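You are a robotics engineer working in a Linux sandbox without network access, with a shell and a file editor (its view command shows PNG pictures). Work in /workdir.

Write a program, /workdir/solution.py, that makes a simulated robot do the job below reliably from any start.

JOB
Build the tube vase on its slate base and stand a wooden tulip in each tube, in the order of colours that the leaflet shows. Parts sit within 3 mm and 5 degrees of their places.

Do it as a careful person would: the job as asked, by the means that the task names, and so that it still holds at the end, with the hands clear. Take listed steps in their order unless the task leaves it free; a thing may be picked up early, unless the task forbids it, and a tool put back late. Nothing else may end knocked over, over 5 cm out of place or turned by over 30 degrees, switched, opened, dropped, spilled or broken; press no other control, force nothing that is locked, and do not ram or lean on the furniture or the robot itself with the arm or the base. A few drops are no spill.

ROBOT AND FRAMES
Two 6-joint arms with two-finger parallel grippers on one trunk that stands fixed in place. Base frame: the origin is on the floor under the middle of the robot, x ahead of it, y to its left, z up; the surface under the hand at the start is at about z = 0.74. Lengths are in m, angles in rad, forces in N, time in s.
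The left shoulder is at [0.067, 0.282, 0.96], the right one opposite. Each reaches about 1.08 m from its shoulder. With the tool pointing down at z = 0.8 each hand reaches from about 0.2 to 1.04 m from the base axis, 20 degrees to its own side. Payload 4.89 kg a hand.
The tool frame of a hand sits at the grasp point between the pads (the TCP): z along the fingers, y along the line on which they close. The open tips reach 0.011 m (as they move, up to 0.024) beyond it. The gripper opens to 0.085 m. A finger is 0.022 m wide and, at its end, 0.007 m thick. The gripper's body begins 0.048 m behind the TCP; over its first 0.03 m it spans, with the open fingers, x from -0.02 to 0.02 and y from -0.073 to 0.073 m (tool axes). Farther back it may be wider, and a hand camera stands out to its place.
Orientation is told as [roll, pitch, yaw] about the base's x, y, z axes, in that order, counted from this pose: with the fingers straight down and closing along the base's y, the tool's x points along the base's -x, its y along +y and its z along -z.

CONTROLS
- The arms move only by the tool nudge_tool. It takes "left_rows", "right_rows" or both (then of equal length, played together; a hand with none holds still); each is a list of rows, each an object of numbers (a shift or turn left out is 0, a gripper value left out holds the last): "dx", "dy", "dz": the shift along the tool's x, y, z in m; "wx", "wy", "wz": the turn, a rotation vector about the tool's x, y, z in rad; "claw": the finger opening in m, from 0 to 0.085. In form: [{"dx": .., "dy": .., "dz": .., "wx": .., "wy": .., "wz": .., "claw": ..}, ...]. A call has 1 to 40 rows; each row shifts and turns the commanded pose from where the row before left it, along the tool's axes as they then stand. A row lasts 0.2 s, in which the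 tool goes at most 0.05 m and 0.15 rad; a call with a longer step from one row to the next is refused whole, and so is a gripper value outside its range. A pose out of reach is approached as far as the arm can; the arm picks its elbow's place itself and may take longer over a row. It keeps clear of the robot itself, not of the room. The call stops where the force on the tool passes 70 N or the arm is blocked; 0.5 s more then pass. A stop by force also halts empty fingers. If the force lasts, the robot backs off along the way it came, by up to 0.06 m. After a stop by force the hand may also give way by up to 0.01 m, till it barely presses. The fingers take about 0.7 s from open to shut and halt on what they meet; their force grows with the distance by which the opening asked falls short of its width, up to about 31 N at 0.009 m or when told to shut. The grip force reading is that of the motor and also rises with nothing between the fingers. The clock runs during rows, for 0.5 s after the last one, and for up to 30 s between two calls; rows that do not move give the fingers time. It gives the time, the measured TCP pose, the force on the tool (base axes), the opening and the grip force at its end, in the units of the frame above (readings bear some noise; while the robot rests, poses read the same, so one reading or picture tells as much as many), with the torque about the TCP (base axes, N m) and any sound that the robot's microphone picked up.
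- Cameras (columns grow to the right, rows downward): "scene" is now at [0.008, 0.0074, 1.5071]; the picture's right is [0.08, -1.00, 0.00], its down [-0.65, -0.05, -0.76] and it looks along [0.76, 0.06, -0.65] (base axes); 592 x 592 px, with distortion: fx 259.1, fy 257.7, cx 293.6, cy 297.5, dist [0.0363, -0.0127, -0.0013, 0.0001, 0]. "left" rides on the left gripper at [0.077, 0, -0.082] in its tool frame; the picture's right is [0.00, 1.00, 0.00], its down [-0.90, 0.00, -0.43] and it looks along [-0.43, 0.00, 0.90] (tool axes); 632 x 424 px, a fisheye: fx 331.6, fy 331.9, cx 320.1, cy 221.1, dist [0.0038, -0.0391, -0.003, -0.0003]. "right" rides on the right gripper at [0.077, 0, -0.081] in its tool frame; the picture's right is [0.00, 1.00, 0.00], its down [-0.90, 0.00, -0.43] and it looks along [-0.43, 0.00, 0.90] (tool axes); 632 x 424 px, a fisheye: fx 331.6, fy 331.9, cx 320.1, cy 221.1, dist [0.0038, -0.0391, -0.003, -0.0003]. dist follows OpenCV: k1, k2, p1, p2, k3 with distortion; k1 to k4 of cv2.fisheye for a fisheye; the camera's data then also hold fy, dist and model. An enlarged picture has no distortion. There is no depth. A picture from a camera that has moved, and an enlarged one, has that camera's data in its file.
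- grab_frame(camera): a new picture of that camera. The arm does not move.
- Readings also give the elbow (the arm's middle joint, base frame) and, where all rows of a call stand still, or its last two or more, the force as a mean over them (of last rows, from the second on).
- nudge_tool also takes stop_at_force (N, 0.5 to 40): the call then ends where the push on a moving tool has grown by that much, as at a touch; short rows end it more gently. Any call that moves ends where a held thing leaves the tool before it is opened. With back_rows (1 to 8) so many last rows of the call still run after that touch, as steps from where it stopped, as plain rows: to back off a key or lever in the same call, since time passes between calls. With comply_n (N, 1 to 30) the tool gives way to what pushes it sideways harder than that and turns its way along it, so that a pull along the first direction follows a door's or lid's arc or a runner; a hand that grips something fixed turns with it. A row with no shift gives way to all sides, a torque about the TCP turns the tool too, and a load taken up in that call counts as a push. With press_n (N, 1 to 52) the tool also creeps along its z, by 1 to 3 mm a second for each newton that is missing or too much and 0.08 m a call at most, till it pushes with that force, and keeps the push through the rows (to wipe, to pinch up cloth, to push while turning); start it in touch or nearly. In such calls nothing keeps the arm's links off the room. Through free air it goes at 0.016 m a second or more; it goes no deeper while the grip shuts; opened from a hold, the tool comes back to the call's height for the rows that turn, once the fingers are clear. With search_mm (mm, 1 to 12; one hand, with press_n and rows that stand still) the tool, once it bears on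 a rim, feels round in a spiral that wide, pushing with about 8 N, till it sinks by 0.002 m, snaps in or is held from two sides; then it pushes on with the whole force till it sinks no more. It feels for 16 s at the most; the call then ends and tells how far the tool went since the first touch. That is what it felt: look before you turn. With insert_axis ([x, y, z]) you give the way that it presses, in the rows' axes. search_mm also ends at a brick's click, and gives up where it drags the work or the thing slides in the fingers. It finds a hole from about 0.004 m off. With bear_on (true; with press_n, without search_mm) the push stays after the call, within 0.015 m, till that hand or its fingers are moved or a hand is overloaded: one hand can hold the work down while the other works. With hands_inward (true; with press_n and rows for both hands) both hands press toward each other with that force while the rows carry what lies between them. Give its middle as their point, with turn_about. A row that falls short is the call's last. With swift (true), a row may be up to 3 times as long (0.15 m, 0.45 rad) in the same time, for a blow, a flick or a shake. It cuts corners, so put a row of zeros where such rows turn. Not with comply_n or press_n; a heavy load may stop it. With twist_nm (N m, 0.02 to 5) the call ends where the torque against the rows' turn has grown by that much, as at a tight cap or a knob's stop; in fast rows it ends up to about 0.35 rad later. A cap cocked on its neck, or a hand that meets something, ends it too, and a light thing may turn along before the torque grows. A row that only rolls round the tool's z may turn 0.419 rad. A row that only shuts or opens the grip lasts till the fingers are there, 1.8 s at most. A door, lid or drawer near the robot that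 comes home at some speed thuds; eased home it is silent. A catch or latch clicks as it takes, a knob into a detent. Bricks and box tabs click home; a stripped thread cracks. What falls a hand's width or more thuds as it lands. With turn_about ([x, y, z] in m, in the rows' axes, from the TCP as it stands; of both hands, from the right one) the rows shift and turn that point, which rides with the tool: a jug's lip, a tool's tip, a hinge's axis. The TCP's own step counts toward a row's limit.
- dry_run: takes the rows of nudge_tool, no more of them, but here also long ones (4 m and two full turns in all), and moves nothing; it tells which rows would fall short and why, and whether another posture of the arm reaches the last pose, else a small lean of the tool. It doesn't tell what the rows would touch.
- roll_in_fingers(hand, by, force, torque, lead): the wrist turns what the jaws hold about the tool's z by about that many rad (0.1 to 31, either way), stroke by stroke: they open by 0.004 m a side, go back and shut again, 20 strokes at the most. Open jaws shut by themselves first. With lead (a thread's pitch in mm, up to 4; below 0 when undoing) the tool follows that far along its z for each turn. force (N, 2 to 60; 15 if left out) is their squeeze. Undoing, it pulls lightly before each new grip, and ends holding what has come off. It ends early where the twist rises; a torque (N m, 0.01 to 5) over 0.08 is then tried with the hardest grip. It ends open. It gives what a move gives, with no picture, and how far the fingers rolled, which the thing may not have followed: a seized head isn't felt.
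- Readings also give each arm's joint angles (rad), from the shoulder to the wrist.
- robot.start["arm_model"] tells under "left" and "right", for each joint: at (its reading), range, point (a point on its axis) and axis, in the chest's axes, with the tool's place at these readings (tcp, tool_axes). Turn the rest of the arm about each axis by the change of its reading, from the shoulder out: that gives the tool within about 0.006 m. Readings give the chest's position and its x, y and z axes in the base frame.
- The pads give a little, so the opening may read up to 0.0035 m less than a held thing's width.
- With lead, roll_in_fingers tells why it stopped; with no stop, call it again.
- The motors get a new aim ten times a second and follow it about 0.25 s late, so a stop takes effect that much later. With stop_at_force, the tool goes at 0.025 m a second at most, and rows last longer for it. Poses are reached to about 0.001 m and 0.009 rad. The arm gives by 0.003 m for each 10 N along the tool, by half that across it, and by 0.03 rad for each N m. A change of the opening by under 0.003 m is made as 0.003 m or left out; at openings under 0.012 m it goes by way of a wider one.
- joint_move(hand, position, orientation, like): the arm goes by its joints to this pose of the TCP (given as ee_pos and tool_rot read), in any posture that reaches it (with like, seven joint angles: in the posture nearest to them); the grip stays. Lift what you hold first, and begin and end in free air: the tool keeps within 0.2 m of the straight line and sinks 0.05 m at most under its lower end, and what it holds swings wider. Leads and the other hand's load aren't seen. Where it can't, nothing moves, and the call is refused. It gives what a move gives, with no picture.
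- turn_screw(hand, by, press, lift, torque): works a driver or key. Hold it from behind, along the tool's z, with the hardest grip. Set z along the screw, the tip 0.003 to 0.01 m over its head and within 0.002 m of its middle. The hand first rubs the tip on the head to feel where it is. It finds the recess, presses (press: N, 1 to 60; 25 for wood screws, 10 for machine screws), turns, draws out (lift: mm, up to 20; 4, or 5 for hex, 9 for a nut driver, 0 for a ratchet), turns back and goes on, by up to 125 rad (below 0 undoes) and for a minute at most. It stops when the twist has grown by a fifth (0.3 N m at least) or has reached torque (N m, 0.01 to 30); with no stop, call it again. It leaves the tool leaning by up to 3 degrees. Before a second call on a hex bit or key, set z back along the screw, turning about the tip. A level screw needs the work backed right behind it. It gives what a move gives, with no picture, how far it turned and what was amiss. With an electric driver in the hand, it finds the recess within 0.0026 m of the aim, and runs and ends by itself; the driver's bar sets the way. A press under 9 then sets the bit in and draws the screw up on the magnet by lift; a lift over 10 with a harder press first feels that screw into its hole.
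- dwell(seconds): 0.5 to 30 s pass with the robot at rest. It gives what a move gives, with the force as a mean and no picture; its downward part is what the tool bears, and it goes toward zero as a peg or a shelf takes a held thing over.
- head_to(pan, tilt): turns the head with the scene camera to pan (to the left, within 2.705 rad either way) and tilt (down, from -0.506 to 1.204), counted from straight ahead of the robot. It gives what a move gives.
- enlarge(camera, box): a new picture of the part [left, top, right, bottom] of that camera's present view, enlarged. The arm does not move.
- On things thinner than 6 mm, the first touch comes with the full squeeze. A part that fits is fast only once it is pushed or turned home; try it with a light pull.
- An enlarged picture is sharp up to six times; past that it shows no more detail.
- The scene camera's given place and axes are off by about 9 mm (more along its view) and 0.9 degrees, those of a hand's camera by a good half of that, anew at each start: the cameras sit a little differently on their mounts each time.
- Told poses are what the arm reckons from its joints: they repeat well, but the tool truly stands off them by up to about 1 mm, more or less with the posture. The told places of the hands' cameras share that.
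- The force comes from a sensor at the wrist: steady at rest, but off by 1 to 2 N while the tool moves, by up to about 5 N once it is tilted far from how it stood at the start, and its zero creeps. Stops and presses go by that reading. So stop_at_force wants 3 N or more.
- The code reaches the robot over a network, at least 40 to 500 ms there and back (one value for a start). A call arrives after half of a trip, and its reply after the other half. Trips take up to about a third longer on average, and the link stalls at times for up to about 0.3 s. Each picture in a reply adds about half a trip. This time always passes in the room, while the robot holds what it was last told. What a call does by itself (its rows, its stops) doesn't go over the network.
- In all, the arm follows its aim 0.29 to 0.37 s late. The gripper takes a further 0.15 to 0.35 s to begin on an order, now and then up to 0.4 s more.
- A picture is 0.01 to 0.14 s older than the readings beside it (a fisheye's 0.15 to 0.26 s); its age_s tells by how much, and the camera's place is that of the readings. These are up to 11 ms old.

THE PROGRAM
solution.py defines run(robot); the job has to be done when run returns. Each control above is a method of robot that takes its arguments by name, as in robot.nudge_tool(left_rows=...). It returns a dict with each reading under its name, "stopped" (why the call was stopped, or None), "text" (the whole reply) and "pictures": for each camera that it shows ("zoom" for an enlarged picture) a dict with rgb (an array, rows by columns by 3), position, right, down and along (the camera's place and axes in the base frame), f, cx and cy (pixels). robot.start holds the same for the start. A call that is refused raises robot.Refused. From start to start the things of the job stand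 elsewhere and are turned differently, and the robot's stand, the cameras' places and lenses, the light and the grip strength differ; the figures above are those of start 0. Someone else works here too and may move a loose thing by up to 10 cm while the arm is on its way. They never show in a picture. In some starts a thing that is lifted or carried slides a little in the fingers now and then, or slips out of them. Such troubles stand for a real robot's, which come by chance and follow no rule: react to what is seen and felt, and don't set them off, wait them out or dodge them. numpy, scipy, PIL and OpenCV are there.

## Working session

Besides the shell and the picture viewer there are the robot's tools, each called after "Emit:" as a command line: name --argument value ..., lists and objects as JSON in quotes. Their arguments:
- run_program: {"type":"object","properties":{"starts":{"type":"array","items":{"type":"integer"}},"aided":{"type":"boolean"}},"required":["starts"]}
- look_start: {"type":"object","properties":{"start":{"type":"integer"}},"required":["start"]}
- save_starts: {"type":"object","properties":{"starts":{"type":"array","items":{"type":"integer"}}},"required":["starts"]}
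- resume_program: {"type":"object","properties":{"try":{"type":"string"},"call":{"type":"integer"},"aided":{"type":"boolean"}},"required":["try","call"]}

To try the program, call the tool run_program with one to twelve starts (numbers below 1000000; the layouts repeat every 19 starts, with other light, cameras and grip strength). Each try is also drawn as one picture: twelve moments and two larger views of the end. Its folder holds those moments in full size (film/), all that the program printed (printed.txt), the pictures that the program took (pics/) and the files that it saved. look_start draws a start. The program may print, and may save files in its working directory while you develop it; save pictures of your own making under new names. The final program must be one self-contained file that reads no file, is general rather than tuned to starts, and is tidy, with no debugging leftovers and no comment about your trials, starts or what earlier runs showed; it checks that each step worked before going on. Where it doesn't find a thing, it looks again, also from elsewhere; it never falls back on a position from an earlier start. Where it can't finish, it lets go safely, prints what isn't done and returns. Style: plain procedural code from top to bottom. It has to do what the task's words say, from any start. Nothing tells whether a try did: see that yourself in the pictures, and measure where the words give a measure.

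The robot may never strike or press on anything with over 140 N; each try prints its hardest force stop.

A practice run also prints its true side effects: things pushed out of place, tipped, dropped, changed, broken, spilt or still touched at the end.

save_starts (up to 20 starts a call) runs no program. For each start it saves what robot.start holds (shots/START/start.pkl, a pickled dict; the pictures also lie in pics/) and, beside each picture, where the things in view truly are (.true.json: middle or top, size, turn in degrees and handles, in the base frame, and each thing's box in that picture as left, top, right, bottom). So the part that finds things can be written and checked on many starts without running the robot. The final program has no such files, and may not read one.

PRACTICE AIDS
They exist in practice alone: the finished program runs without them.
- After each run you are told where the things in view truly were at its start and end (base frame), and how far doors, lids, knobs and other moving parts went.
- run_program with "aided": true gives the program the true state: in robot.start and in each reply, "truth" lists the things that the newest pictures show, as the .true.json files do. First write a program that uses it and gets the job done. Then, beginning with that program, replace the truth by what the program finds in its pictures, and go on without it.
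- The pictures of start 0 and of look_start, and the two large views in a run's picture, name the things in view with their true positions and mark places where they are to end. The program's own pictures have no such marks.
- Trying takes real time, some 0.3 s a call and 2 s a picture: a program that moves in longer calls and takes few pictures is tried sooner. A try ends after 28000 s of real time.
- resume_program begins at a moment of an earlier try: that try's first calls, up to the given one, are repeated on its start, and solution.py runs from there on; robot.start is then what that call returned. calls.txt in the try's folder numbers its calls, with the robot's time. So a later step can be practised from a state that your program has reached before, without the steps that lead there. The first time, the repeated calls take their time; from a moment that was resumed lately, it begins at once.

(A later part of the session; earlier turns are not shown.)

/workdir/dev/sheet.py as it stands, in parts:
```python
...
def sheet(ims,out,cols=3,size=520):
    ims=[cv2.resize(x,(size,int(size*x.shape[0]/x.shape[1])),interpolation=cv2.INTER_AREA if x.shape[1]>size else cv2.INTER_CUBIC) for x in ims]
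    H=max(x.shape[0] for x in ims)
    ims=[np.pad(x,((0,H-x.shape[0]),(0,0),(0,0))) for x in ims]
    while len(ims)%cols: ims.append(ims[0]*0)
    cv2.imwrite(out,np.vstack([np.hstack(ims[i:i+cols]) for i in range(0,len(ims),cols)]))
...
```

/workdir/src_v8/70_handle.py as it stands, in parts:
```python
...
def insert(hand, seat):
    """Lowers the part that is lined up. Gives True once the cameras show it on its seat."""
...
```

```bash
cd /workdir; cat src/58_stock.py src/60_plan.py
```

```text
# ---------------------------------------------------------------------------------------------
# Taking stock
# ---------------------------------------------------------------------------------------------

UPRIGHTS = ("first upright", "second upright")
TUBES = tuple(f"tube {number}" for number in range(1, 6))
TULIPS = tuple(f"tulip {number}" for number in range(1, 6))


def set_slate(pose):
    """Notes where the slate is, and with it all that has been built on it."""
    note("slate", "slate", pose)
    for name, place in state["places"].items():
        note(name, kind_of(name), pose @ place)
    built = [(kind_of(name), place) for name, place in state["places"].items() if kind_of(name) not in ("tube", "tulip")]
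    built.append(("slate", np.eye(4)))
    SHAPES["vase"] = {
        "edges": np.vstack([np.c_[apply(place, SHAPES[kind]["edges"][:, :3]), SHAPES[kind]["edges"][:, 3:] @ place[:3, :3].T]
                            for kind, place in built]),
        "boxes": np.vstack([SHAPES[kind]["boxes"] + np.r_[place[:3, 3], 0, 0, 0, 0] for kind, place in built])}


def set_backdrop():
    """Keeps the arms out of the space behind the farthest part, where other things stand and overhang."""
    tubes = [corners_of("tube", pose_of(name))[:, 0].max() for name in TUBES if pose_of(name) is not None]
    state["far bound"] = max(state["far bound"], pose_of("slate")[0, 3] + 0.13, *tubes)
    state["backdrop"] = [(shift(state["far bound"] + room + 0.2, -0.3, state["table"] + height), np.array([0.2, 0.8, half]), 0)
                         for room, height, half in ((0.028, 0.12, 0.12), (0.0, 0.285, 0.045))]


def level_frame(pose, height):
    """A level frame at this height along a part's z, with its x along the part if that lies."""
    lies = abs(pose[2, 2]) < 0.5
    return shift(*apply(pose, (0, 0, height))) @ turn(z=np.arctan2(pose[1, 2], pose[0, 2]) if lies else yaw_of(pose))


def spot(cameras, name, reach):
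    """Looks at a thing from where these cameras are. True if it is within `reach` of where it was thought to be."""
    kind, guess = "vase" if name == "slate" else kind_of(name), pose_of(name)
    cover = all_but(name, *state["places"]) if kind == "vase" else all_but(name)
    pictures = close_ups(kind, guess, cameras, reach + 0.005)
    pivot = level_frame(guess, 0.1 if kind == "tulip" else 0.0)
    turning = 0.0 if kind == "tube" and guess[2, 2] > 0.7 else 1.0
    pose = search(pictures, kind, guess, pivot, (reach, reach, 0, 0, 0, turning * 4 * reach), 0.001, cover)
    pose, _, _ = refine(pictures, kind, pose, pivot, np.array([0.005, 0.005, 0.0001, 0.0002, 0.0002, 0.05 * turning]), cover)
    log('spot', name, twist_of(inverse(pivot) @ pose @ inverse(guess) @ pivot) * 1000, truth_error(kind, pose))
    if not (is_there(pictures, kind, pose, cover) or kind == "vase" and is_there(pictures, name, pose, all_but(name))):
        return False
    if kind == "vase":
        set_slate(pose)
    else:
        note(name, kind, pose)
    return True


def find_again(name):
    """Seeks a thing whose place is not known, with the hands high enough to pass over it."""
    kind = "vase" if name == "slate" else kind_of(name)
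    state["keep over"] = 0.28 if kind == "vase" else 0.16
    pose = seek(kind, state["last seen"][name])
    state["keep over"] = 0.0
    if pose is None:
        raise Impasse(f"the {name} cannot be found")
    if kind == "vase":
        set_slate(shift(*pose[:2, 3], state["table"]) @ turn(z=(yaw_of(pose) + np.pi / 2) % np.pi - np.pi / 2))
    else:
        note(name, kind, pose)
    if kind == "tulip":
        state["colours"][name] = flower_colour(close_ups(kind, pose, ("scene", "left")), pose)


def find_lost():
    for name in state["things"]:
        if pose_of(name) is None:
            find_again(name)


def check_vase():
    """Looks whether the vase still stands where it did, and finds it again if not."""
    if pose_of("slate") is not None and not spot(CAMERAS, "slate", 0.004):
        lose("slate", "slate", pose_of("slate"))
        for name in state["places"]:
            note(name, kind_of(name), None)
    if pose_of("slate") is None:
        find_again("slate")


def take_stock():
    """Looks whether each loose thing still is where it was, and finds those again that are not."""
    for name in ("wide rail", "narrow rail", *UPRIGHTS, *TUBES, *TULIPS):
        if name not in state["places"] and pose_of(name) is not None and not spot(CAMERAS, name, 0.004):
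            lose(name, kind_of(name), pose_of(name))
    find_lost()
    set_backdrop()


def calibrate_cameras():
    """Gives True if the pictures of each hand's camera agree with each other once it is calibrated."""
    slate, block = pose_of("slate")[:3, 3], pose_of("block")[:3, 3]
    pictures = [photograph("scene", patch(slate - (0.1, 0, 0), 0.2, 0.2, 0.03)),
                photograph("scene", patch((slate + block) / 2, 0.2, 0.33, 0.03))]
    for hand in HANDS:
        pictures += calibration_views(hand)
        park(hand)
        pictures.append(photograph(hand, np.vstack([corners_of(name, pose_of(name), 0.02) for name in FLAT])))
    for rough in (True, False, False):
        sightings = [sighting for picture in pictures for sighting in sightings_in(picture, rough)]
        agreed = calibrate(sightings)
    log('calibration', len(agreed), agreed.sum(), state["table"], [twist_of(state["correction"][h]) for h in HANDS])
    cameras = [sighting[0]["camera"] for good, sighting in zip(agreed, sightings) if good]
    return all(cameras.count(hand) >= 6 for hand in HANDS)


def survey_uprights():
    for name, (x, y) in zip(UPRIGHTS, BLOCK_SLOTS):
        guess = pose_of("block") @ shift(x, y, BLOCK_HEIGHT)
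        lose(name, "upright", guess)
        note(name, "upright", find_upright(close_ups("upright", guess, ("scene", "right")), name, guess, 0.006))


def survey_tubes():
    """Finds the tubes from the lookouts, and any that are missing with the right hand at other places."""
    middle, poses = pose_of("block")[:3, 3] + (0.02, 0.1, 0), []
    region = patch(middle, 0.28, 0.3, TUBE_LENGTH)
    for heading in (None, 0.0, 1.2, -0.6):
        if heading is not None:
            view("right", middle, 0.5, heading, 0.8, heading)
        poses += find_tubes([photograph(camera, region) for camera in CAMERAS], middle, 0.38, 5 - len(poses), poses)
        if len(poses) == 5:
            break
    park("right")
    for name, pose in itertools.zip_longest(TUBES, poses):
        lose(name, "tube", shift(*middle))
        note(name, "tube", pose)


def survey_tulips():
    """Finds the tulips and the rest on which they lie, if need be with the left hand right over them."""
    middle = pose_of("slate")[:3, 3] + (-0.08, 0.32, 0.029)
    for distance in (None, 0.4):
        if distance is not None:
            view("left", middle, distance)
        pictures = [photograph(camera, patch(middle, 0.21, 0.21, 0.02)) for camera in ("scene", "left")]
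        poses = find_tulips(pictures, middle, 0.27, middle[2])[:5]
        if len(poses) == 5:
            break
    park("left")
    if len(poses) < 3:
        raise Impasse("the tulips cannot be found")
    middle = np.mean([middle_of("tulip", pose) for pose in poses], axis=0)
    heading = np.median([np.arctan2(pose[1, 2], pose[0, 2]) for pose in poses])
    note("rest", "rest", shift(*middle[:2], state["table"]) @ turn(z=heading))
    state["left bound"] = max(state["left bound"], middle[1] + 0.26)
    for name, pose in itertools.zip_longest(TULIPS, poses):
        lose(name, "tulip", poses[0])
        if pose is not None:
            note(name, "tulip", pose)
            state["colours"][name] = flower_colour(pictures, pose)


def read_leaflet():
    """Finds the leaflet and reads the order of the colours, by the scene camera and else by a hand's."""
    foot = pose_of("slate")[:3, 3] + (0.13, 0.2, 0)
    for camera in CAMERAS:
        if camera != "scene":
            view(camera, foot + (0.06, 0, 0.12), 0.5, lean=0.9)
        leaflet = find_leaflet(photograph(camera, patch(foot + (0.06, 0, 0), 0.1, 0.3, 0.28)), foot)
        state["wanted"] = None if leaflet is None else read_strip(camera, leaflet)
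        if camera != "scene":
            park(camera)
        if state["wanted"] is not None:
            return note("leaflet", "leaflet", leaflet)
    raise Impasse("the order of the colours cannot be read from the leaflet")


def survey():
    for hand in HANDS:
        park(hand)
    turn_head(0.0, 0.65)
    for _ in range(3):
        state["things"].clear()
        find_flat_parts()
        if calibrate_cameras():
            break
    else:
        raise Impasse("the cameras' pictures do not agree with each other")
    set_slate(pose_of("slate"))
    state["near bound"] = min(corners_of(name, pose_of(name))[:, 0].min() for name in FLAT)
    read_leaflet()
    survey_uprights()
    survey_tubes()
    survey_tulips()
    find_lost()
    set_backdrop()
    state["keep over"] = 0.0


# ---------------------------------------------------------------------------------------------
# Choosing the hand and the grip
# ---------------------------------------------------------------------------------------------

CLEAR = 0.03        # the fingers come down on a part, and leave it, straight over this height
CARRY = 0.045       # how far over its place a part is lifted, and how far over its opening it arrives

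# For each kind of part: the room beside it for the open fingers, how far over its opening it is lined up,
# the push that seats it, in how many turns about its z it is the same, and the heights over its seat at
# which it enters an opening.
ROOM = {"upright": 0.009, "wide rail": 0.007, "narrow rail": 0.007, "tube": 0.008, "tulip": 0.009}
HOVER = {"upright": 0.008, "wide rail": 0.008, "narrow rail": 0.008, "tube": 0.008, "tulip": 0.018}
PUSH = {"upright": 14, "wide rail": 14, "narrow rail": 14, "tube": 8, "tulip": 4}
TURNS = {"upright": 2, "wide rail": 2, "narrow rail": 2, "tube": 24, "tulip": 24}
ENTRIES = {"upright": (TENON,), "wide rail": (UPRIGHT_TOP - LOWER_STEP, UPPER_STEP - LOWER_STEP),
           "narrow rail": (UPRIGHT_TOP - UPPER_STEP,), "tulip": (TUBE_LENGTH - TUBE_FLOOR,),
           "tube": tuple(step + SOCKET_DEPTH for step in (UPPER_STEP + RAIL_HEIGHT, LOWER_STEP + RAIL_HEIGHT, 0.0))}


def width_of(kind, held_at):
    """How wide a part is between the fingers."""
    if kind == "upright":
        return 0.012 if abs(held_at[1, 1]) > 0.7 else 0.038
    return {"wide rail": 0.056, "narrow rail": 0.042, "tube": 2 * TUBE_RADIUS, "tulip": 2 * STEM_RADIUS}[kind]


def opening_for(kind, held_at, leaving=False):
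    """How far the fingers open round a part; they leave a tulip widely, because it then leans on the rim of its tube."""
    return 0.045 if leaving and kind == "tulip" else width_of(kind, held_at) + 2 * ROOM[kind]


def grip(kind, lean, low, depth, along=0.0, spin=0.0):
    """The tool's pose in a part's frame: the pads reach down to `low`, and `depth` past the part's middle."""
    tips = turn(z=spin) @ shift(along, 0, low + depth * np.cos(lean) + 0.011 * abs(np.sin(lean))) @ turn(y=-lean) @ DOWN
    return tips @ shift(z=depth - finger_reach(width_of(kind, tips)))


def tip_grip(kind, lean, low):
    """A grip by the very tips, for a part that lies on the table."""
    past = {"upright": 0.004, "tube": 0.0095, "tulip": 0.006}[kind]
    return grip(kind, lean, low, (past - 0.011 * abs(np.cos(lean))) / abs(np.sin(lean)), spin=np.pi / 2 * (kind == "upright"))


def grips_of(kind, fallen):
    """The grips by which a kind of part can be brought to its seat, each with a price."""
    if fallen:
        low, best = {"upright": (0.06, 1.0), "tube": (TUBE_LENGTH - 0.021, 0.9), "tulip": (LEAF_FOOT - 0.025, 1.35)}[kind]
        return [(tip_grip(kind, side * lean, low), 0.5 * abs(lean - best) + 0.2 * (side < 0))
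                for lean in (0.9, 1.05, 1.2, 1.35, 1.5) for side in (1, -1)]
    if kind == "upright":
        return [(grip(kind, lean, low, 0.014), 0.3 * abs(lean - 0.5) + price)
                for lean in (-0.3, 0.0, 0.25, 0.5, 0.7, 0.9, 1.1) for low, price in ((0.064, 0.0), (0.078, 0.15))]
    if kind == "tube":
        return [(grip(kind, lean, TUBE_LENGTH - 0.021, 0.009), 0.5 * abs(lean - 0.7)) for lean in (0.0, 0.3, 0.5, 0.7, 0.9, 1.1)]
    if kind == "tulip":
        return [(grip(kind, lean, LEAF_FOOT - 0.025, 0.009), 0.5 * abs(lean - 1.3)) for lean in (1.05, 1.2, 1.35, 1.5)]
    return [(grip(kind, lean, 0.002, 0.005, along, np.pi / 2), abs(lean - 0.1) + 12 * abs(along))
            for lean in (-0.4, -0.2, 0.0, 0.2, 0.4, 0.6) for along in (0.0, -0.024, 0.024, -0.05, 0.05)]


def has_fallen(name):
    pose = pose_of(name)
    if kind_of(name) == "tulip":
        return apply(pose, (0, 0, 0.13))[2] < state["table"] + 0.024
    return kind_of(name) in SLENDER and pose[2, 2] < 0.7


def raised(pose, height):
    return shift(z=height) @ pose


def lowest_tip(kind, held_at):
    """How far down along a part the finger tips reach."""
    return apply(held_at, [(x, 0, finger_reach(width_of(kind, held_at))) for x in (-0.011, 0.011)])[:, 2].min()


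def last_height(kind, held_at):
    """How far over its seat a part is let go, because lower down the fingers would meet the rim of its opening."""
    return max(0.0, ENTRIES[kind][0] + 0.0025 - lowest_tip(kind, held_at)) if kind in ("tube", "tulip") else 0.0


def way_out(hand, tool, opening, boxes, rise):
    """The cost and the end of the best way for empty fingers from a grip: up by `rise`, then up or back."""
    balls, best = gripper_balls(opening), (np.inf, None)
    if crowding(hand, [tool], balls, boxes) < np.inf:
        for share in (0.0, 0.5, 1.0) if rise else (1.0,):
            end = shift(*0.08 * unit(np.array([0, 0, 1 - share]) - share * tool[:3, 2])) @ raised(tool, rise)
            cost = crowding(hand, way_through([tool, raised(tool, rise), end], 0.025), balls, boxes) + 0.1 * abs(share - 0.5)
            best = min(best, (cost, end), key=lambda way: way[0])
    return best


def awkwardness(hand, tool):
    """A small price for a wrist that is turned away from the way the arm comes."""
    outward = tool[:2, 3] - state["shoulder"][hand][:2]
    return 0.08 * (lean_and_spin(tool)[1] - np.arctan2(outward[1], outward[0])) ** 2


def best_pick(hand, name, held_at, boxes):
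    """The cost, the grip in the part's frame and the stand-off pose for taking a part by one of its like grips.
    A grip that has been tried before costs more."""
    kind, options = kind_of(name), [(np.inf, None, None)]
    for step in range(TURNS[kind]):
        turned = turn(z=2 * np.pi * step / TURNS[kind]) @ held_at
        tool = pose_of(name) @ turned
        if tool[2, 2] < -0.3:
            cost, stand_off = way_out(hand, tool, opening_for(kind, held_at), boxes, CLEAR)
            cost += sum(apart(tool, tried) < 0.012 and angle_between(tool, tried) < 0.2 for tried in state["tried"])
            options.append((cost + awkwardness(hand, tool) + 5 * tool[2, 1] ** 2, turned, stand_off))
    return min(options, key=lambda option: option[0])


def best_place(hand, kind, held_at, seat, boxes):
    """The cost, the turn of the part about its z and the way out, for setting it on its seat by this grip."""
    options = [(np.inf, None, None)]
    for step in range(TURNS[kind]):
        spin = turn(z=2 * np.pi * step / TURNS[kind])
        tool = seat @ spin @ held_at
        last = raised(tool, last_height(kind, held_at))
        way = way_through([last, raised(tool, ENTRIES[kind][0] + CARRY)], 0.025)
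        cost = crowding(hand, way, gripper_balls(width_of(kind, held_at)), boxes)
        if cost < np.inf:
            leaving, stand_off = way_out(hand, last, opening_for(kind, held_at, leaving=True), boxes, 0.0 if kind == "tulip" else CLEAR)
            options.append((cost + leaving / 2 + awkwardness(hand, tool), spin, stand_off))
    return min(options, key=lambda option: option[0])


def best_plan(names, seat):
    """The part of these, the hand, the grip and the stand-off pose that bring it to its seat with the most room."""
    best, least, kind = None, np.inf, kind_of(names[0])
    for fallen in {has_fallen(name) for name in names}:
        for hand, (held_at, price) in itertools.product(HANDS, grips_of(kind, fallen)):
            if price < least:
                price += best_place(hand, kind, held_at, seat, obstacles(names if len(names) == 1 else ()))[0]
            for name in names:
                if price < least and has_fallen(name) == fallen:
                    cost, turned, stand_off = best_pick(hand, name, held_at, obstacles([name]))
                    if price + cost < least:
                        best, least = (name, hand, turned, stand_off), price + cost
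    log('plan', least, best and best[:2], best and lean_and_spin(pose_of(best[0]) @ best[2]))
    return best


def best_rescue(names):
    """A plan for merely getting hold of one of these parts, where none can go straight to its seat."""
    kind, options = kind_of(names[0]), [(np.inf, None)]
    lows = {"upright": (0.042, 0.066), "tube": (0.005, 0.03, 0.06, 0.09, 0.115), "tulip": (0.04, 0.08, 0.12)}.get(kind, ())
    for name, hand, low, slant, side in itertools.product(names, HANDS, lows, np.arange(-0.9, 1.0, 0.3), (1, -1)):
        cost, turned, stand_off = best_pick(hand, name, tip_grip(kind, side * (np.pi / 2 + slant), low), obstacles([name]))
        options.append((cost + 0.3 * abs(slant) + 3 * abs(low - np.mean(lows)), (name, hand, turned, stand_off)))
    log('rescue', min(option[0] for option in options))
    return min(options, key=lambda option: option[0])[1]


def free_spots():
    """Places on the table where the kit lay, before the block and the slate, and on top of these two."""
    tops = [apply(pose_of(name), (0, 0, SHAPES[name]["height"])) for name in ("block", "slate")]
    return tops + [np.array([state["near bound"] + ahead, y, state["table"]]) for ahead in (0.03, 0.08, 0.13)
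                   for y in np.arange(tops[0][1] - 0.05, tops[1][1] + 0.11, 0.05)]


def propped(pose, angle):
    """A lying tulip's pose with its head lifted by this angle, or its foot if the angle is below zero."""
    end = shift(*apply(pose, (0, 0, HEAD_MIDDLE if angle < 0 else 0.0)))
    return end @ turn(*angle * unit(np.cross(pose[:3, 2], (0, 0, 1)))) @ inverse(end) @ pose


def swung_back(hand):
    """How the held tulip would lie in the fingers at the angle at which it was taken."""
    name, hold = state["held"][hand]
    origin, taken_at = state["taken from"][name]
    first, pinch = inverse(taken_at) @ origin, pinch_of(hand)
    return pinch @ turn(y=np.arctan2(first[0, 2], first[2, 2]) - np.arctan2(hold[0, 2], hold[2, 2])) @ inverse(pinch) @ hold


def way_down(hand, rest, angle, boxes, cost):
    """The cost, the part's pose, and the tool's poses at the first touch, at letting go and standing off, for resting
    the held part like this. A tulip that has swung in the fingers comes down at an angle; its lower end then levers it back."""
    name, hold = state["held"][hand]
    touch = last = propped(rest, angle) @ inverse(hold)
    if angle:
        last = raised(rest @ inverse(swung_back(hand)), 0.003)
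        cost += abs(angle) + crowding(hand, way_through([touch, last]), gripper_balls(finger_gap(hand)), boxes)
    leaving, stand_off = way_out(hand, last, finger_gap(hand) + 2 * ROOM[kind_of(name)], boxes, CLEAR)
    return cost + leaving, rest, touch, last, stand_off


def best_spot(hand, rest, angle, boxes):
    """The best way down for resting the held part like this on free ground."""
    name, hold = state["held"][hand]
    kind, load, best = kind_of(name), part_balls(kind_of(name)), (np.inf,)
    spins = [rest @ turn(z=2 * np.pi * step / TURNS[kind]) for step in range(TURNS[kind])]
    rest = min(spins, key=lambda pose: round((propped(pose, angle) @ inverse(hold))[2, 2], 3))
    for part in [shift(*place) @ rest for place in free_spots()]:
        tool = propped(part, angle) @ inverse(hold)
        if tool[2, 2] < -0.3 and corners_of(kind, part)[:, 0].min() > state["near bound"] - 0.005:
            cost = awkwardness(hand, tool) + 0.5 * (part[2, 2] < 0.7)
            cost += crowding(hand, [raised(tool, 0.008)], np.c_[apply(hold, load[:, :3]), load[:, 3]], boxes, room=0.03)
            if cost < best[0]:
                best = min(best, way_down(hand, part, angle, boxes, cost), key=lambda way: way[0])
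    return best


def ways_to_rest(hand):
    """The ways down for the held part, the best first; where it came from is preferred."""
    name, boxes, ways = state["held"][hand][0], obstacles(), []
    kind, (origin, taken_at) = kind_of(name), state["taken from"][name]
    for angle in (0.0, -0.15, 0.15, -0.3, 0.3, -0.45, 0.45, -0.6, 0.6, -0.75) if kind == "tulip" else (0.0,):
        ways += [way_down(hand, origin, angle, boxes, -3.0)] + [best_spot(hand, rest, angle, boxes) for rest in rests_of(kind, 30)]
    ways = sorted((way for way in ways if way[0] < np.inf), key=lambda way: way[0])
    log('rests', [round(way[0], 1) for way in ways[:12]])
    return [way[1:] for way in ways[:12]] + [(origin, taken_at, taken_at, raised(taken_at, 0.08))]
```

```bash
cd /workdir; awk '{printf "%s:%s:%s ", $1,$2,substr($4,1,3)}' runs/053_start199/calls.txt | fold -w 220; ls dev
```

```text
1:2.6:nud 2:6.7:nud 3:8.2:hea 4:8.5:gra 5:9.0:enl 6:17.3:enl 7:17.8:enl 8:21.6:nud 9:22.0:enl 10:27.0:nud 11:27.3:enl 12:29.8:nud 13:30.1:enl 14:38.7:nud 15:39.0:enl 16:41.4:nud 17:41.8:enl 18:47.8:nud 19:48.1:enl 20:51.
6:nud 21:51.9:enl 22:58.0:nud 23:58.3:enl 24:63.4:nud 25:63.7:enl 26:66.2:nud 27:66.6:enl 28:75.3:nud 29:75.6:enl 30:78.3:nud 31:78.6:enl 32:85.9:nud 33:86.3:enl 34:92.1:nud 35:92.4:enl 36:103.1:enl 37:104.0:enl 38:104.5
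:enl 39:104.9:enl 40:105.5:enl 41:106.0:enl 42:106.7:enl 43:107.2:enl 44:107.7:enl 45:108.8:enl 46:109.2:enl 47:109.7:enl 48:110.5:enl 49:111.0:enl 50:111.4:enl 51:112.1:enl 52:112.6:enl 53:113.1:enl 54:113.8:enl 55:114.
3:enl 56:114.8:enl 57:115.5:enl 58:115.9:enl 59:116.3:enl 60:117.0:enl 61:117.4:enl 62:118.6:enl 63:119.0:enl 64:122.2:nud 65:122.5:enl 66:125.7:nud 67:141.9:enl 68:142.4:enl 69:146.1:nud 70:146.4:enl 71:148.9:nud 72:149
.2:enl 73:153.0:nud 74:154.1:enl 75:154.6:enl 76:157.7:nud 77:158.1:enl 78:160.5:nud 79:160.8:enl 80:164.1:nud 81:165.2:enl 82:165.8:enl 83:168.8:nud 84:169.1:enl 85:172.4:nud 86:188.0:enl 87:188.4:enl 88:192.2:nud 89:19
2.5:enl 90:194.9:nud 91:195.2:enl 92:198.9:nud 93:200.1:enl 94:200.6:enl 95:203.7:nud 96:203.9:enl 97:206.4:nud 98:206.8:enl 99:210.0:nud 100:211.1:enl 101:211.6:enl 102:214.7:nud 103:215.1:enl 104:218.2:nud 105:236.3:en
l 106:236.8:enl 107:240.5:nud 108:240.8:enl 109:243.2:nud 110:243.5:enl 111:247.3:nud 112:248.4:enl 113:248.9:enl 114:254.1:nud 115:254.5:enl 116:257.0:nud 117:257.4:enl 118:262.0:nud 119:263.1:enl 120:263.7:enl 121:267.
5:nud 122:267.9:enl 123:271.9:nud 124:288.6:enl 125:289.1:enl 126:292.9:nud 127:293.3:enl 128:297.3:nud 129:314.1:enl 130:314.6:enl 131:319.0:nud 132:319.4:enl 133:321.8:nud 134:322.2:enl 135:326.4:nud 136:327.8:enl 137:
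328.3:enl 138:331.8:nud 139:332.1:enl 140:335.7:nud 141:351.5:enl 142:352.0:enl 143:356.0:nud 144:356.2:enl 145:358.7:nud 146:359.0:enl 147:362.6:nud 148:363.8:enl 149:364.2:enl 150:369.3:nud 151:369.6:enl 152:372.1:nud 
153:372.4:enl 154:376.9:nud 155:378.0:enl 156:378.4:enl 157:382.0:nud 158:382.3:enl 159:385.9:nud 160:403.6:enl 161:404.1:enl 162:409.2:nud 163:409.5:enl 164:412.0:nud 165:412.3:enl 166:416.8:nud 167:417.9:enl 168:418.4:
enl 169:422.2:nud 170:422.5:enl 171:425.0:nud 172:425.3:enl 173:429.0:nud 174:430.1:enl 175:430.6:enl 176:434.1:nud 177:434.4:enl 178:438.0:nud 179:455.9:enl 180:456.3:enl 181:461.4:nud 182:461.7:enl 183:464.2:nud 184:46
4.5:enl 185:468.9:nud 186:470.1:enl 187:470.6:enl 188:474.5:nud 189:474.8:enl 190:477.4:nud 191:477.7:enl 192:481.4:nud 193:482.6:enl 194:483.0:enl 195:487.1:nud 196:487.5:enl 197:491.7:nud 198:509.0:enl 199:509.6:enl 20
0:515.1:nud 201:515.4:enl 202:517.8:nud 203:518.1:enl 204:523.0:nud 205:524.2:enl 206:524.6:enl 207:528.5:nud 208:528.9:enl 209:532.9:nud 210:549.3:enl 211:549.7:enl 212:554.0:nud 213:554.4:enl 214:556.9:nud 215:557.3:en
l 216:561.4:nud 217:568.4:nud 218:568.8:enl 219:571.2:nud 220:572.5:nud 221:573.8:nud 222:575.1:nud 223:575.4:enl 224:577.2:nud 225:578.5:nud 226:579.8:nud 227:581.1:nud 228:583.8:nud 229:586.0:nud 230:587.9:nud 231:588.
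2:enl 232:588.7:enl 233:589.1:enl 234:597.7:nud 235:604.1:nud 236:604.4:enl 237:604.9:enl 238:607.5:nud 239:607.8:enl 240:608.3:enl 241:608.9:enl 242:609.4:enl 243:611.2:nud 244:612.5:nud 245:613.9:nud 246:615.2:nud 247:
619.8:nud 248:620.0:enl 249:620.6:enl 250:623.7:nud 251:626.6:nud 252:626.9:enl 253:627.4:enl 254:627.8:enl 255:632.6:nud 256:638.3:nud 257:638.6:enl 258:641.2:nud 259:642.5:nud 260:643.8:nud 261:645.2:nud 262:645.5:enl 
263:647.0:nud 264:648.3:nud 265:649.6:nud 266:650.9:nud 267:653.6:nud 268:655.7:nud 269:657.7:nud 270:658.0:enl 271:658.5:enl 272:658.9:enl 273:662.5:nud 274:667.0:nud 275:667.3:enl 276:667.8:enl 277:670.3:nud 278:670.7:
enl 279:671.2:enl 280:671.8:enl 281:672.4:enl 282:674.3:nud 283:675.6:nud 284:676.9:nud 285:678.1:nud 286:682.7:nud 287:683.0:enl 288:683.5:enl 289:686.5:nud 290:689.4:nud 291:689.7:enl 292:690.2:enl 293:690.6:enl 294:69
3.6:dwe 295:695.5:nud 296:699.8:nud 297:705.1:nud 298:705.4:enl 299:705.9:enl 300:706.4:enl 301:707.2:enl 302:707.6:enl 303:708.1:enl 304:708.8:enl 305:709.3:enl 306:709.8:enl 307:710.5:enl 308:710.9:enl 309:711.4:enl 31
0:712.0:enl 311:712.5:enl 312:713.0:enl 313:713.5:enl 314:714.0:enl 315:714.5:enl 316:715.1:enl 317:715.5:enl 318:716.0:enl 319:716.6:enl 320:717.1:enl 321:717.5:enl 322:718.2:enl 323:718.7:enl 324:719.2:enl 325:719.9:en
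l 326:720.4:enl 327:720.8:enl 328:721.4:enl 329:721.9:enl 330:722.5:enl 331:723.2:enl 332:723.7:enl 333:724.2:enl 334:724.8:enl 335:725.2:enl 336:725.7:enl 337:726.4:enl 338:726.8:enl 339:727.3:enl 340:728.0:enl 341:728.
5:enl 342:729.0:enl 343:729.6:enl 344:730.1:enl 345:733.5:nud 346:733.9:enl 347:737.4:nud 348:767.8:enl 349:768.3:enl 350:772.6:nud 351:772.9:enl 352:775.4:nud 353:775.7:enl 354:779.6:nud 355:780.8:enl 356:781.2:enl 357:
786.1:nud 358:786.4:enl 359:791.5:nud 360:821.8:enl 361:822.2:enl 362:827.1:nud 363:827.4:enl 364:832.5:nud 365:862.8:enl 366:863.3:enl 367:868.2:nud 368:868.6:enl 369:873.7:nud 370:904.0:enl 371:904.5:enl 372:909.4:nud 
373:909.7:enl 374:914.8:nud 375:945.1:enl 376:945.6:enl 377:950.5:nud 378:950.8:enl 379:955.8:nud 380:986.0:enl 381:986.6:enl 382:991.4:nud 383:991.7:enl 384:996.7:nud 385:1027.1:enl 386:1027.5:enl 387:1032.3:nud 388:103
2.6:enl 389:1037.6:nud 390:1068.0:enl 391:1068.4:enl 392:1073.3:nud 393:1073.5:enl 394:1078.6:nud 395:1108.9:enl 396:1109.3:enl 397:1114.2:nud 398:1114.6:enl 399:1119.6:nud 400:1150.0:enl 401:1150.4:enl 402:1155.3:nud 40
3:1155.7:enl 404:1160.7:nud base0.py
build.sh
c1.py
c2.py
c3.py
c4.py
c5.py
c6.py
cal1.py
chk.py
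chk2.py
chk3.py
craft.py
d1.py
d2.py
d3.py
d4.py
e1.py
e2.py
ed.py
ef.py
exp_many.py
exp_scan.py
exp_upright.py
f1.py
f10.py
f2.py
f3.py
f4.py
f5.py
f6.py
f7.py
f8.py
f9.py
fall.py
fin.py
final_a.py
final_b.py
final_c.py
g1.py
g2.py
g3.py
g4.py
g5.py
g6.py
g7.py
g8.py
h1.py
h2.py
lean.py
lg.sh
load.py
log.py
m1.py
m2.py
m3.py
m4.py
m5.py
meas1.py
mk1.py
mk2.py
p.npy
p1.py
p2.py
p3.py
p4.py
r1.py
r2.py
rec.py
resume.sh
s1.py
s2.py
sheet.py
shots.py
show.py
show2.py
show3.py
strip.py
survey_only.sh
t1.py
t10.py
t11.py
t12.py
t2.py
t3.py
t4.py
t5.py
t6.py
t7.py
t8.py
t9.py
toppled.pkl
truthstate.py
u1.py
u2.py
u3.py
u4.py
u5.py
u6.py
u7.py
v1.py
v2.py
why.py
x1.py
x2.py
x3.py
x4.py
x5.py
x6.py
x7.py
y1.py
y2.py
y3.py
zs.py
```

```bash
cd /workdir; cat dev/build.sh dev/survey_only.sh dev/resume.sh; sed -n 1,80p dev/log.py; sed -n 1,40p dev/load.py; sed -n 1,30p dev/sheet.py; python - <<'E'
from PIL import Image
import glob
fs=sorted(glob.glob('/workdir/runs/053_start199/pics/0[0-7]*_zoom.png'))
print([f[-12:-9] for f in fs])
E
```

```text
cd /workdir; cat src/*.py dev/log.py dev/rec.py > solution.py; python -c "import ast;ast.parse(open('/workdir/solution.py').read())"
cd /workdir; (cat src/*.py dev/log.py; echo; echo "def build(): pass"; cat dev/rec.py) > solution.py; python -c "import ast;ast.parse(open('/workdir/solution.py').read())"
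# usage: resume.sh RUN CALL [extra.py]
cd /workdir; sh dev/build.sh; [ -n "$3" ] && cat $3 >> solution.py
python - "$1" "$2" <<'P'
import sys,base64
open('/workdir/solution.py','a').write('\nSNAP = %r\n'%base64.b64encode(open(f'/workdir/runs/{sys.argv[1]}/snap_{sys.argv[2]}.pkl','rb').read()).decode())
P


def _fmt(v):
    if isinstance(v, str): return v
    if isinstance(v, (bool, np.bool_)) or v is None: return str(v)
    try:
        a = np.asarray(v, float)
    except Exception:
        return '(' + ' '.join(_fmt(x) for x in v) + ')' if isinstance(v, (tuple, list)) else str(v)
    if a.ndim == 0: return '%.4g' % a
    return '[' + ' '.join(_fmt(x) for x in np.round(a, 4)) + ']'
def log(*items):
    LOG.append('#%s ' % state.get('call', 0) + ' '.join(_fmt(v) for v in items))
    if ECHO: print(LOG[-1])
LOG = []; ECHO = False

_TN = {'slate': ('slate base', 0.012), 'upright': ('oak upright', 0.0505), 'wide rail': ('wide rail', 0.006), 'narrow rail': ('narrow rail', 0.006), 'tube': ('glass tube', 0.069), 'tulip': ('wooden tulip', 0.1245), 'vase': ('slate base', 0.012), 'block': ('none', 0)}
def truth_error(kind, pose):
    n, h = _TN[kind]; c = apply(pose, (0, 0, h))
    ts = [t for t in state.get('truth') or [] if t['name'] == n]
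    if not ts: return 'T?'
    t = min(ts, key=lambda t: np.linalg.norm(c - t['centre']))
    e = (c - t['centre']) * 1000
    return 'E(%.1f %.1f %.1f tilt %s)' % (*e, t['tilt'])

SNAP = None
def snapshot():
    import pickle
    keep = {k: v for k, v in state.items() if k not in ('robot', 'truth', 'readings')}
    keep['lens'] = {c: {**p, 'rgb': p['rgb'].shape} for c, p in state['lens'].items()}
    if not ECHO: pickle.dump(keep, open('snap_%d.pkl' % state.get('call', 0), 'wb'))
    log('snapshot')
def resumed(robot):
    if SNAP is None: return False
    import pickle, base64
    state.clear(); state.update(pickle.loads(base64.b64decode(SNAP)))
    state['lens'] = {c: {**p, 'rgb': np.zeros(p['rgb'], np.uint8)} for c, p in state['lens'].items()}
    state.setdefault('tried', []); state.setdefault('off centre', {}); state.setdefault('knocked', False); state.setdefault('near bound', 0.55)
    state['robot'] = robot; state['readings'] = robot.dwell(seconds=0.5)
    return True
import glob,os,sys,pickle,json,cv2,numpy as np
def source(): return ''.join(open(f).read() for f in sorted(glob.glob('/workdir/src/*.py'))+['/workdir/dev/log.py'])
def module():
    import types
    open('/tmp/sol_src.py','w').write(source())
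    m=types.ModuleType('sol'); exec(compile(source(),'/tmp/sol_src.py','exec'),m.__dict__); m.ECHO=True; return m
def prep(m,pic,cam,cover=None):
    pic.update(camera=cam,told=m.told_pose(pic),cover=cover or [])
    pic['image']=cv2.GaussianBlur(pic['rgb'].astype(np.float32),(0,0),0.7); return pic
def draw(m,pic,items,scale=1,cover=()):
    im=cv2.resize(pic['rgb'][:,:,::-1].copy(),None,fx=scale,fy=scale,interpolation=cv2.INTER_CUBIC)
    for kind,pose in items:
        P,_=m.visible_edges(pic,kind,pose,cover)
        for u,v in (m.to_pixels(pic,P)+0.5)*scale-0.5: cv2.circle(im,(int(u*16),int(v*16)),10,(255,0,255),-1,cv2.LINE_AA,4)
    return im
def fat(r):
    r=dict(r); r['pictures']={k:{a:(cv2.imdecode(b,1) if a=='rgb' else b) for a,b in v.items()} for k,v in r.get('pictures',{}).items()}; return r
class End(BaseException): pass
class Replay:
    class Refused(Exception): pass
    def __init__(s,run,stop=None):
        s.log=pickle.load(open(f'/workdir/runs/{run}/rec.pkl','rb')); s.start=fat(s.log[0][2]); s.i=0; s.stop=stop
    def __getattr__(s,name):
        def call(**kw):
            s.i+=1
            if s.i>=len(s.log) or s.log[s.i][0]!=name or (s.stop and s.i>=s.stop): raise End(f'call {s.i}: {name}')
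            return fat(s.log[s.i][2])
        return call
def pictures(m,run,limit=9999,only=None):
    """all enlarged pictures of a run, prepared as photograph() does, with the call number"""
    rp=Replay(run); out=[]
    try: m.begin(rp)
    except KeyError: m.begin(Replay('040_start'+run.split('start')[1]))
    for i,(name,kw,r) in enumerate(rp.log):
        if 'left_ee_pos' in r: m.state['readings']=r
        if i>limit: break
        if name=="enlarge" and (only is None or i in only):
            p=prep(m,fat(r)['pictures']['zoom'],kw['camera'],m.covering_boxes(kw['camera'])); p['call']=i; p['truth']=r.get('truth')
            if kw['camera']!='scene': p['tool']=p['told']@m.inverse(m.state['mount'][kw['camera']]); p['gap']=m.finger_gap(kw['camera'])
            out.append(p)
import sys,pickle,cv2,numpy as np
def sheet(ims,out,cols=3,size=520):
    ims=[cv2.resize(x,(size,int(size*x.shape[0]/x.shape[1])),interpolation=cv2.INTER_AREA if x.shape[1]>size else cv2.INTER_CUBIC) for x in ims]
    H=max(x.shape[0] for x in ims)
    ims=[np.pad(x,((0,H-x.shape[0]),(0,0),(0,0))) for x in ims]
    while len(ims)%cols: ims.append(ims[0]*0)
    cv2.imwrite(out,np.vstack([np.hstack(ims[i:i+cols]) for i in range(0,len(ims),cols)]))
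if __name__=='__main__':
    L=pickle.load(open(sys.argv[1],'rb'))['log']
    idx=eval(sys.argv[2]); 
    sheet([L[i]['pic']['rgb'][:,:,::-1] for i in idx],'/workdir/v/a.png',int(sys.argv[3]),int(sys.argv[4]))
['006', '007', '009', '011', '014', '016', '019', '021', '024', '026', '029', '032', '034', '037', '039', '042', '045', '046', '048', '049', '050', '051', '052', '053', '054', '055', '056', '058', '059', '060', '061', '062', '063', '064', '065', '066', '067', '068', '070', '071', '072', '073', '074', '075', '076', '079']
```

View /workdir/runs/053_start199/pics/006_zoom.png

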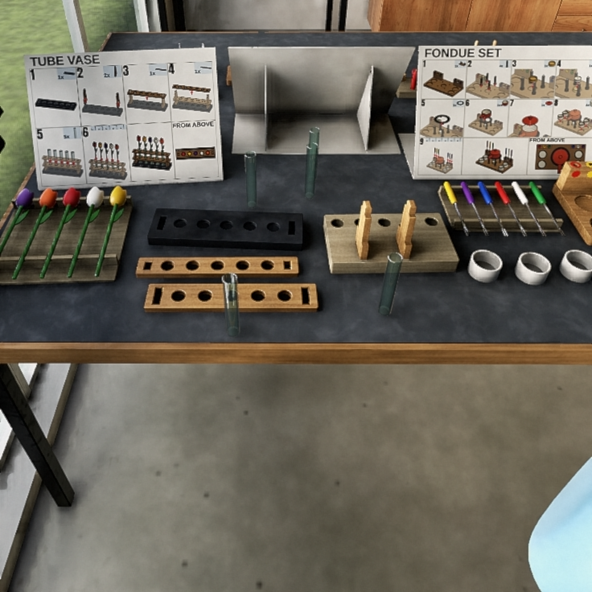

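```bash
cd /workdir; python - <<'E'
import sys,glob,cv2
sys.path.insert(0,'dev')
from sheet import sheet
fs=sorted(glob.glob('/workdir/runs/053_start199/pics/*_zoom.png'))
fs=[f for f in fs if 37<=int(f[-12:-9])<=115]
ims=[]
for f in fs[:56]:
    im=cv2.imread(f); im=cv2.resize(im,(200,200)); cv2.putText(im,f[-12:-9],(3,16),0,0.6,(0,255,255),2); ims.append(im)
sheet(ims,'v/a.png',8,200)
E
```

```text
(no output)
```

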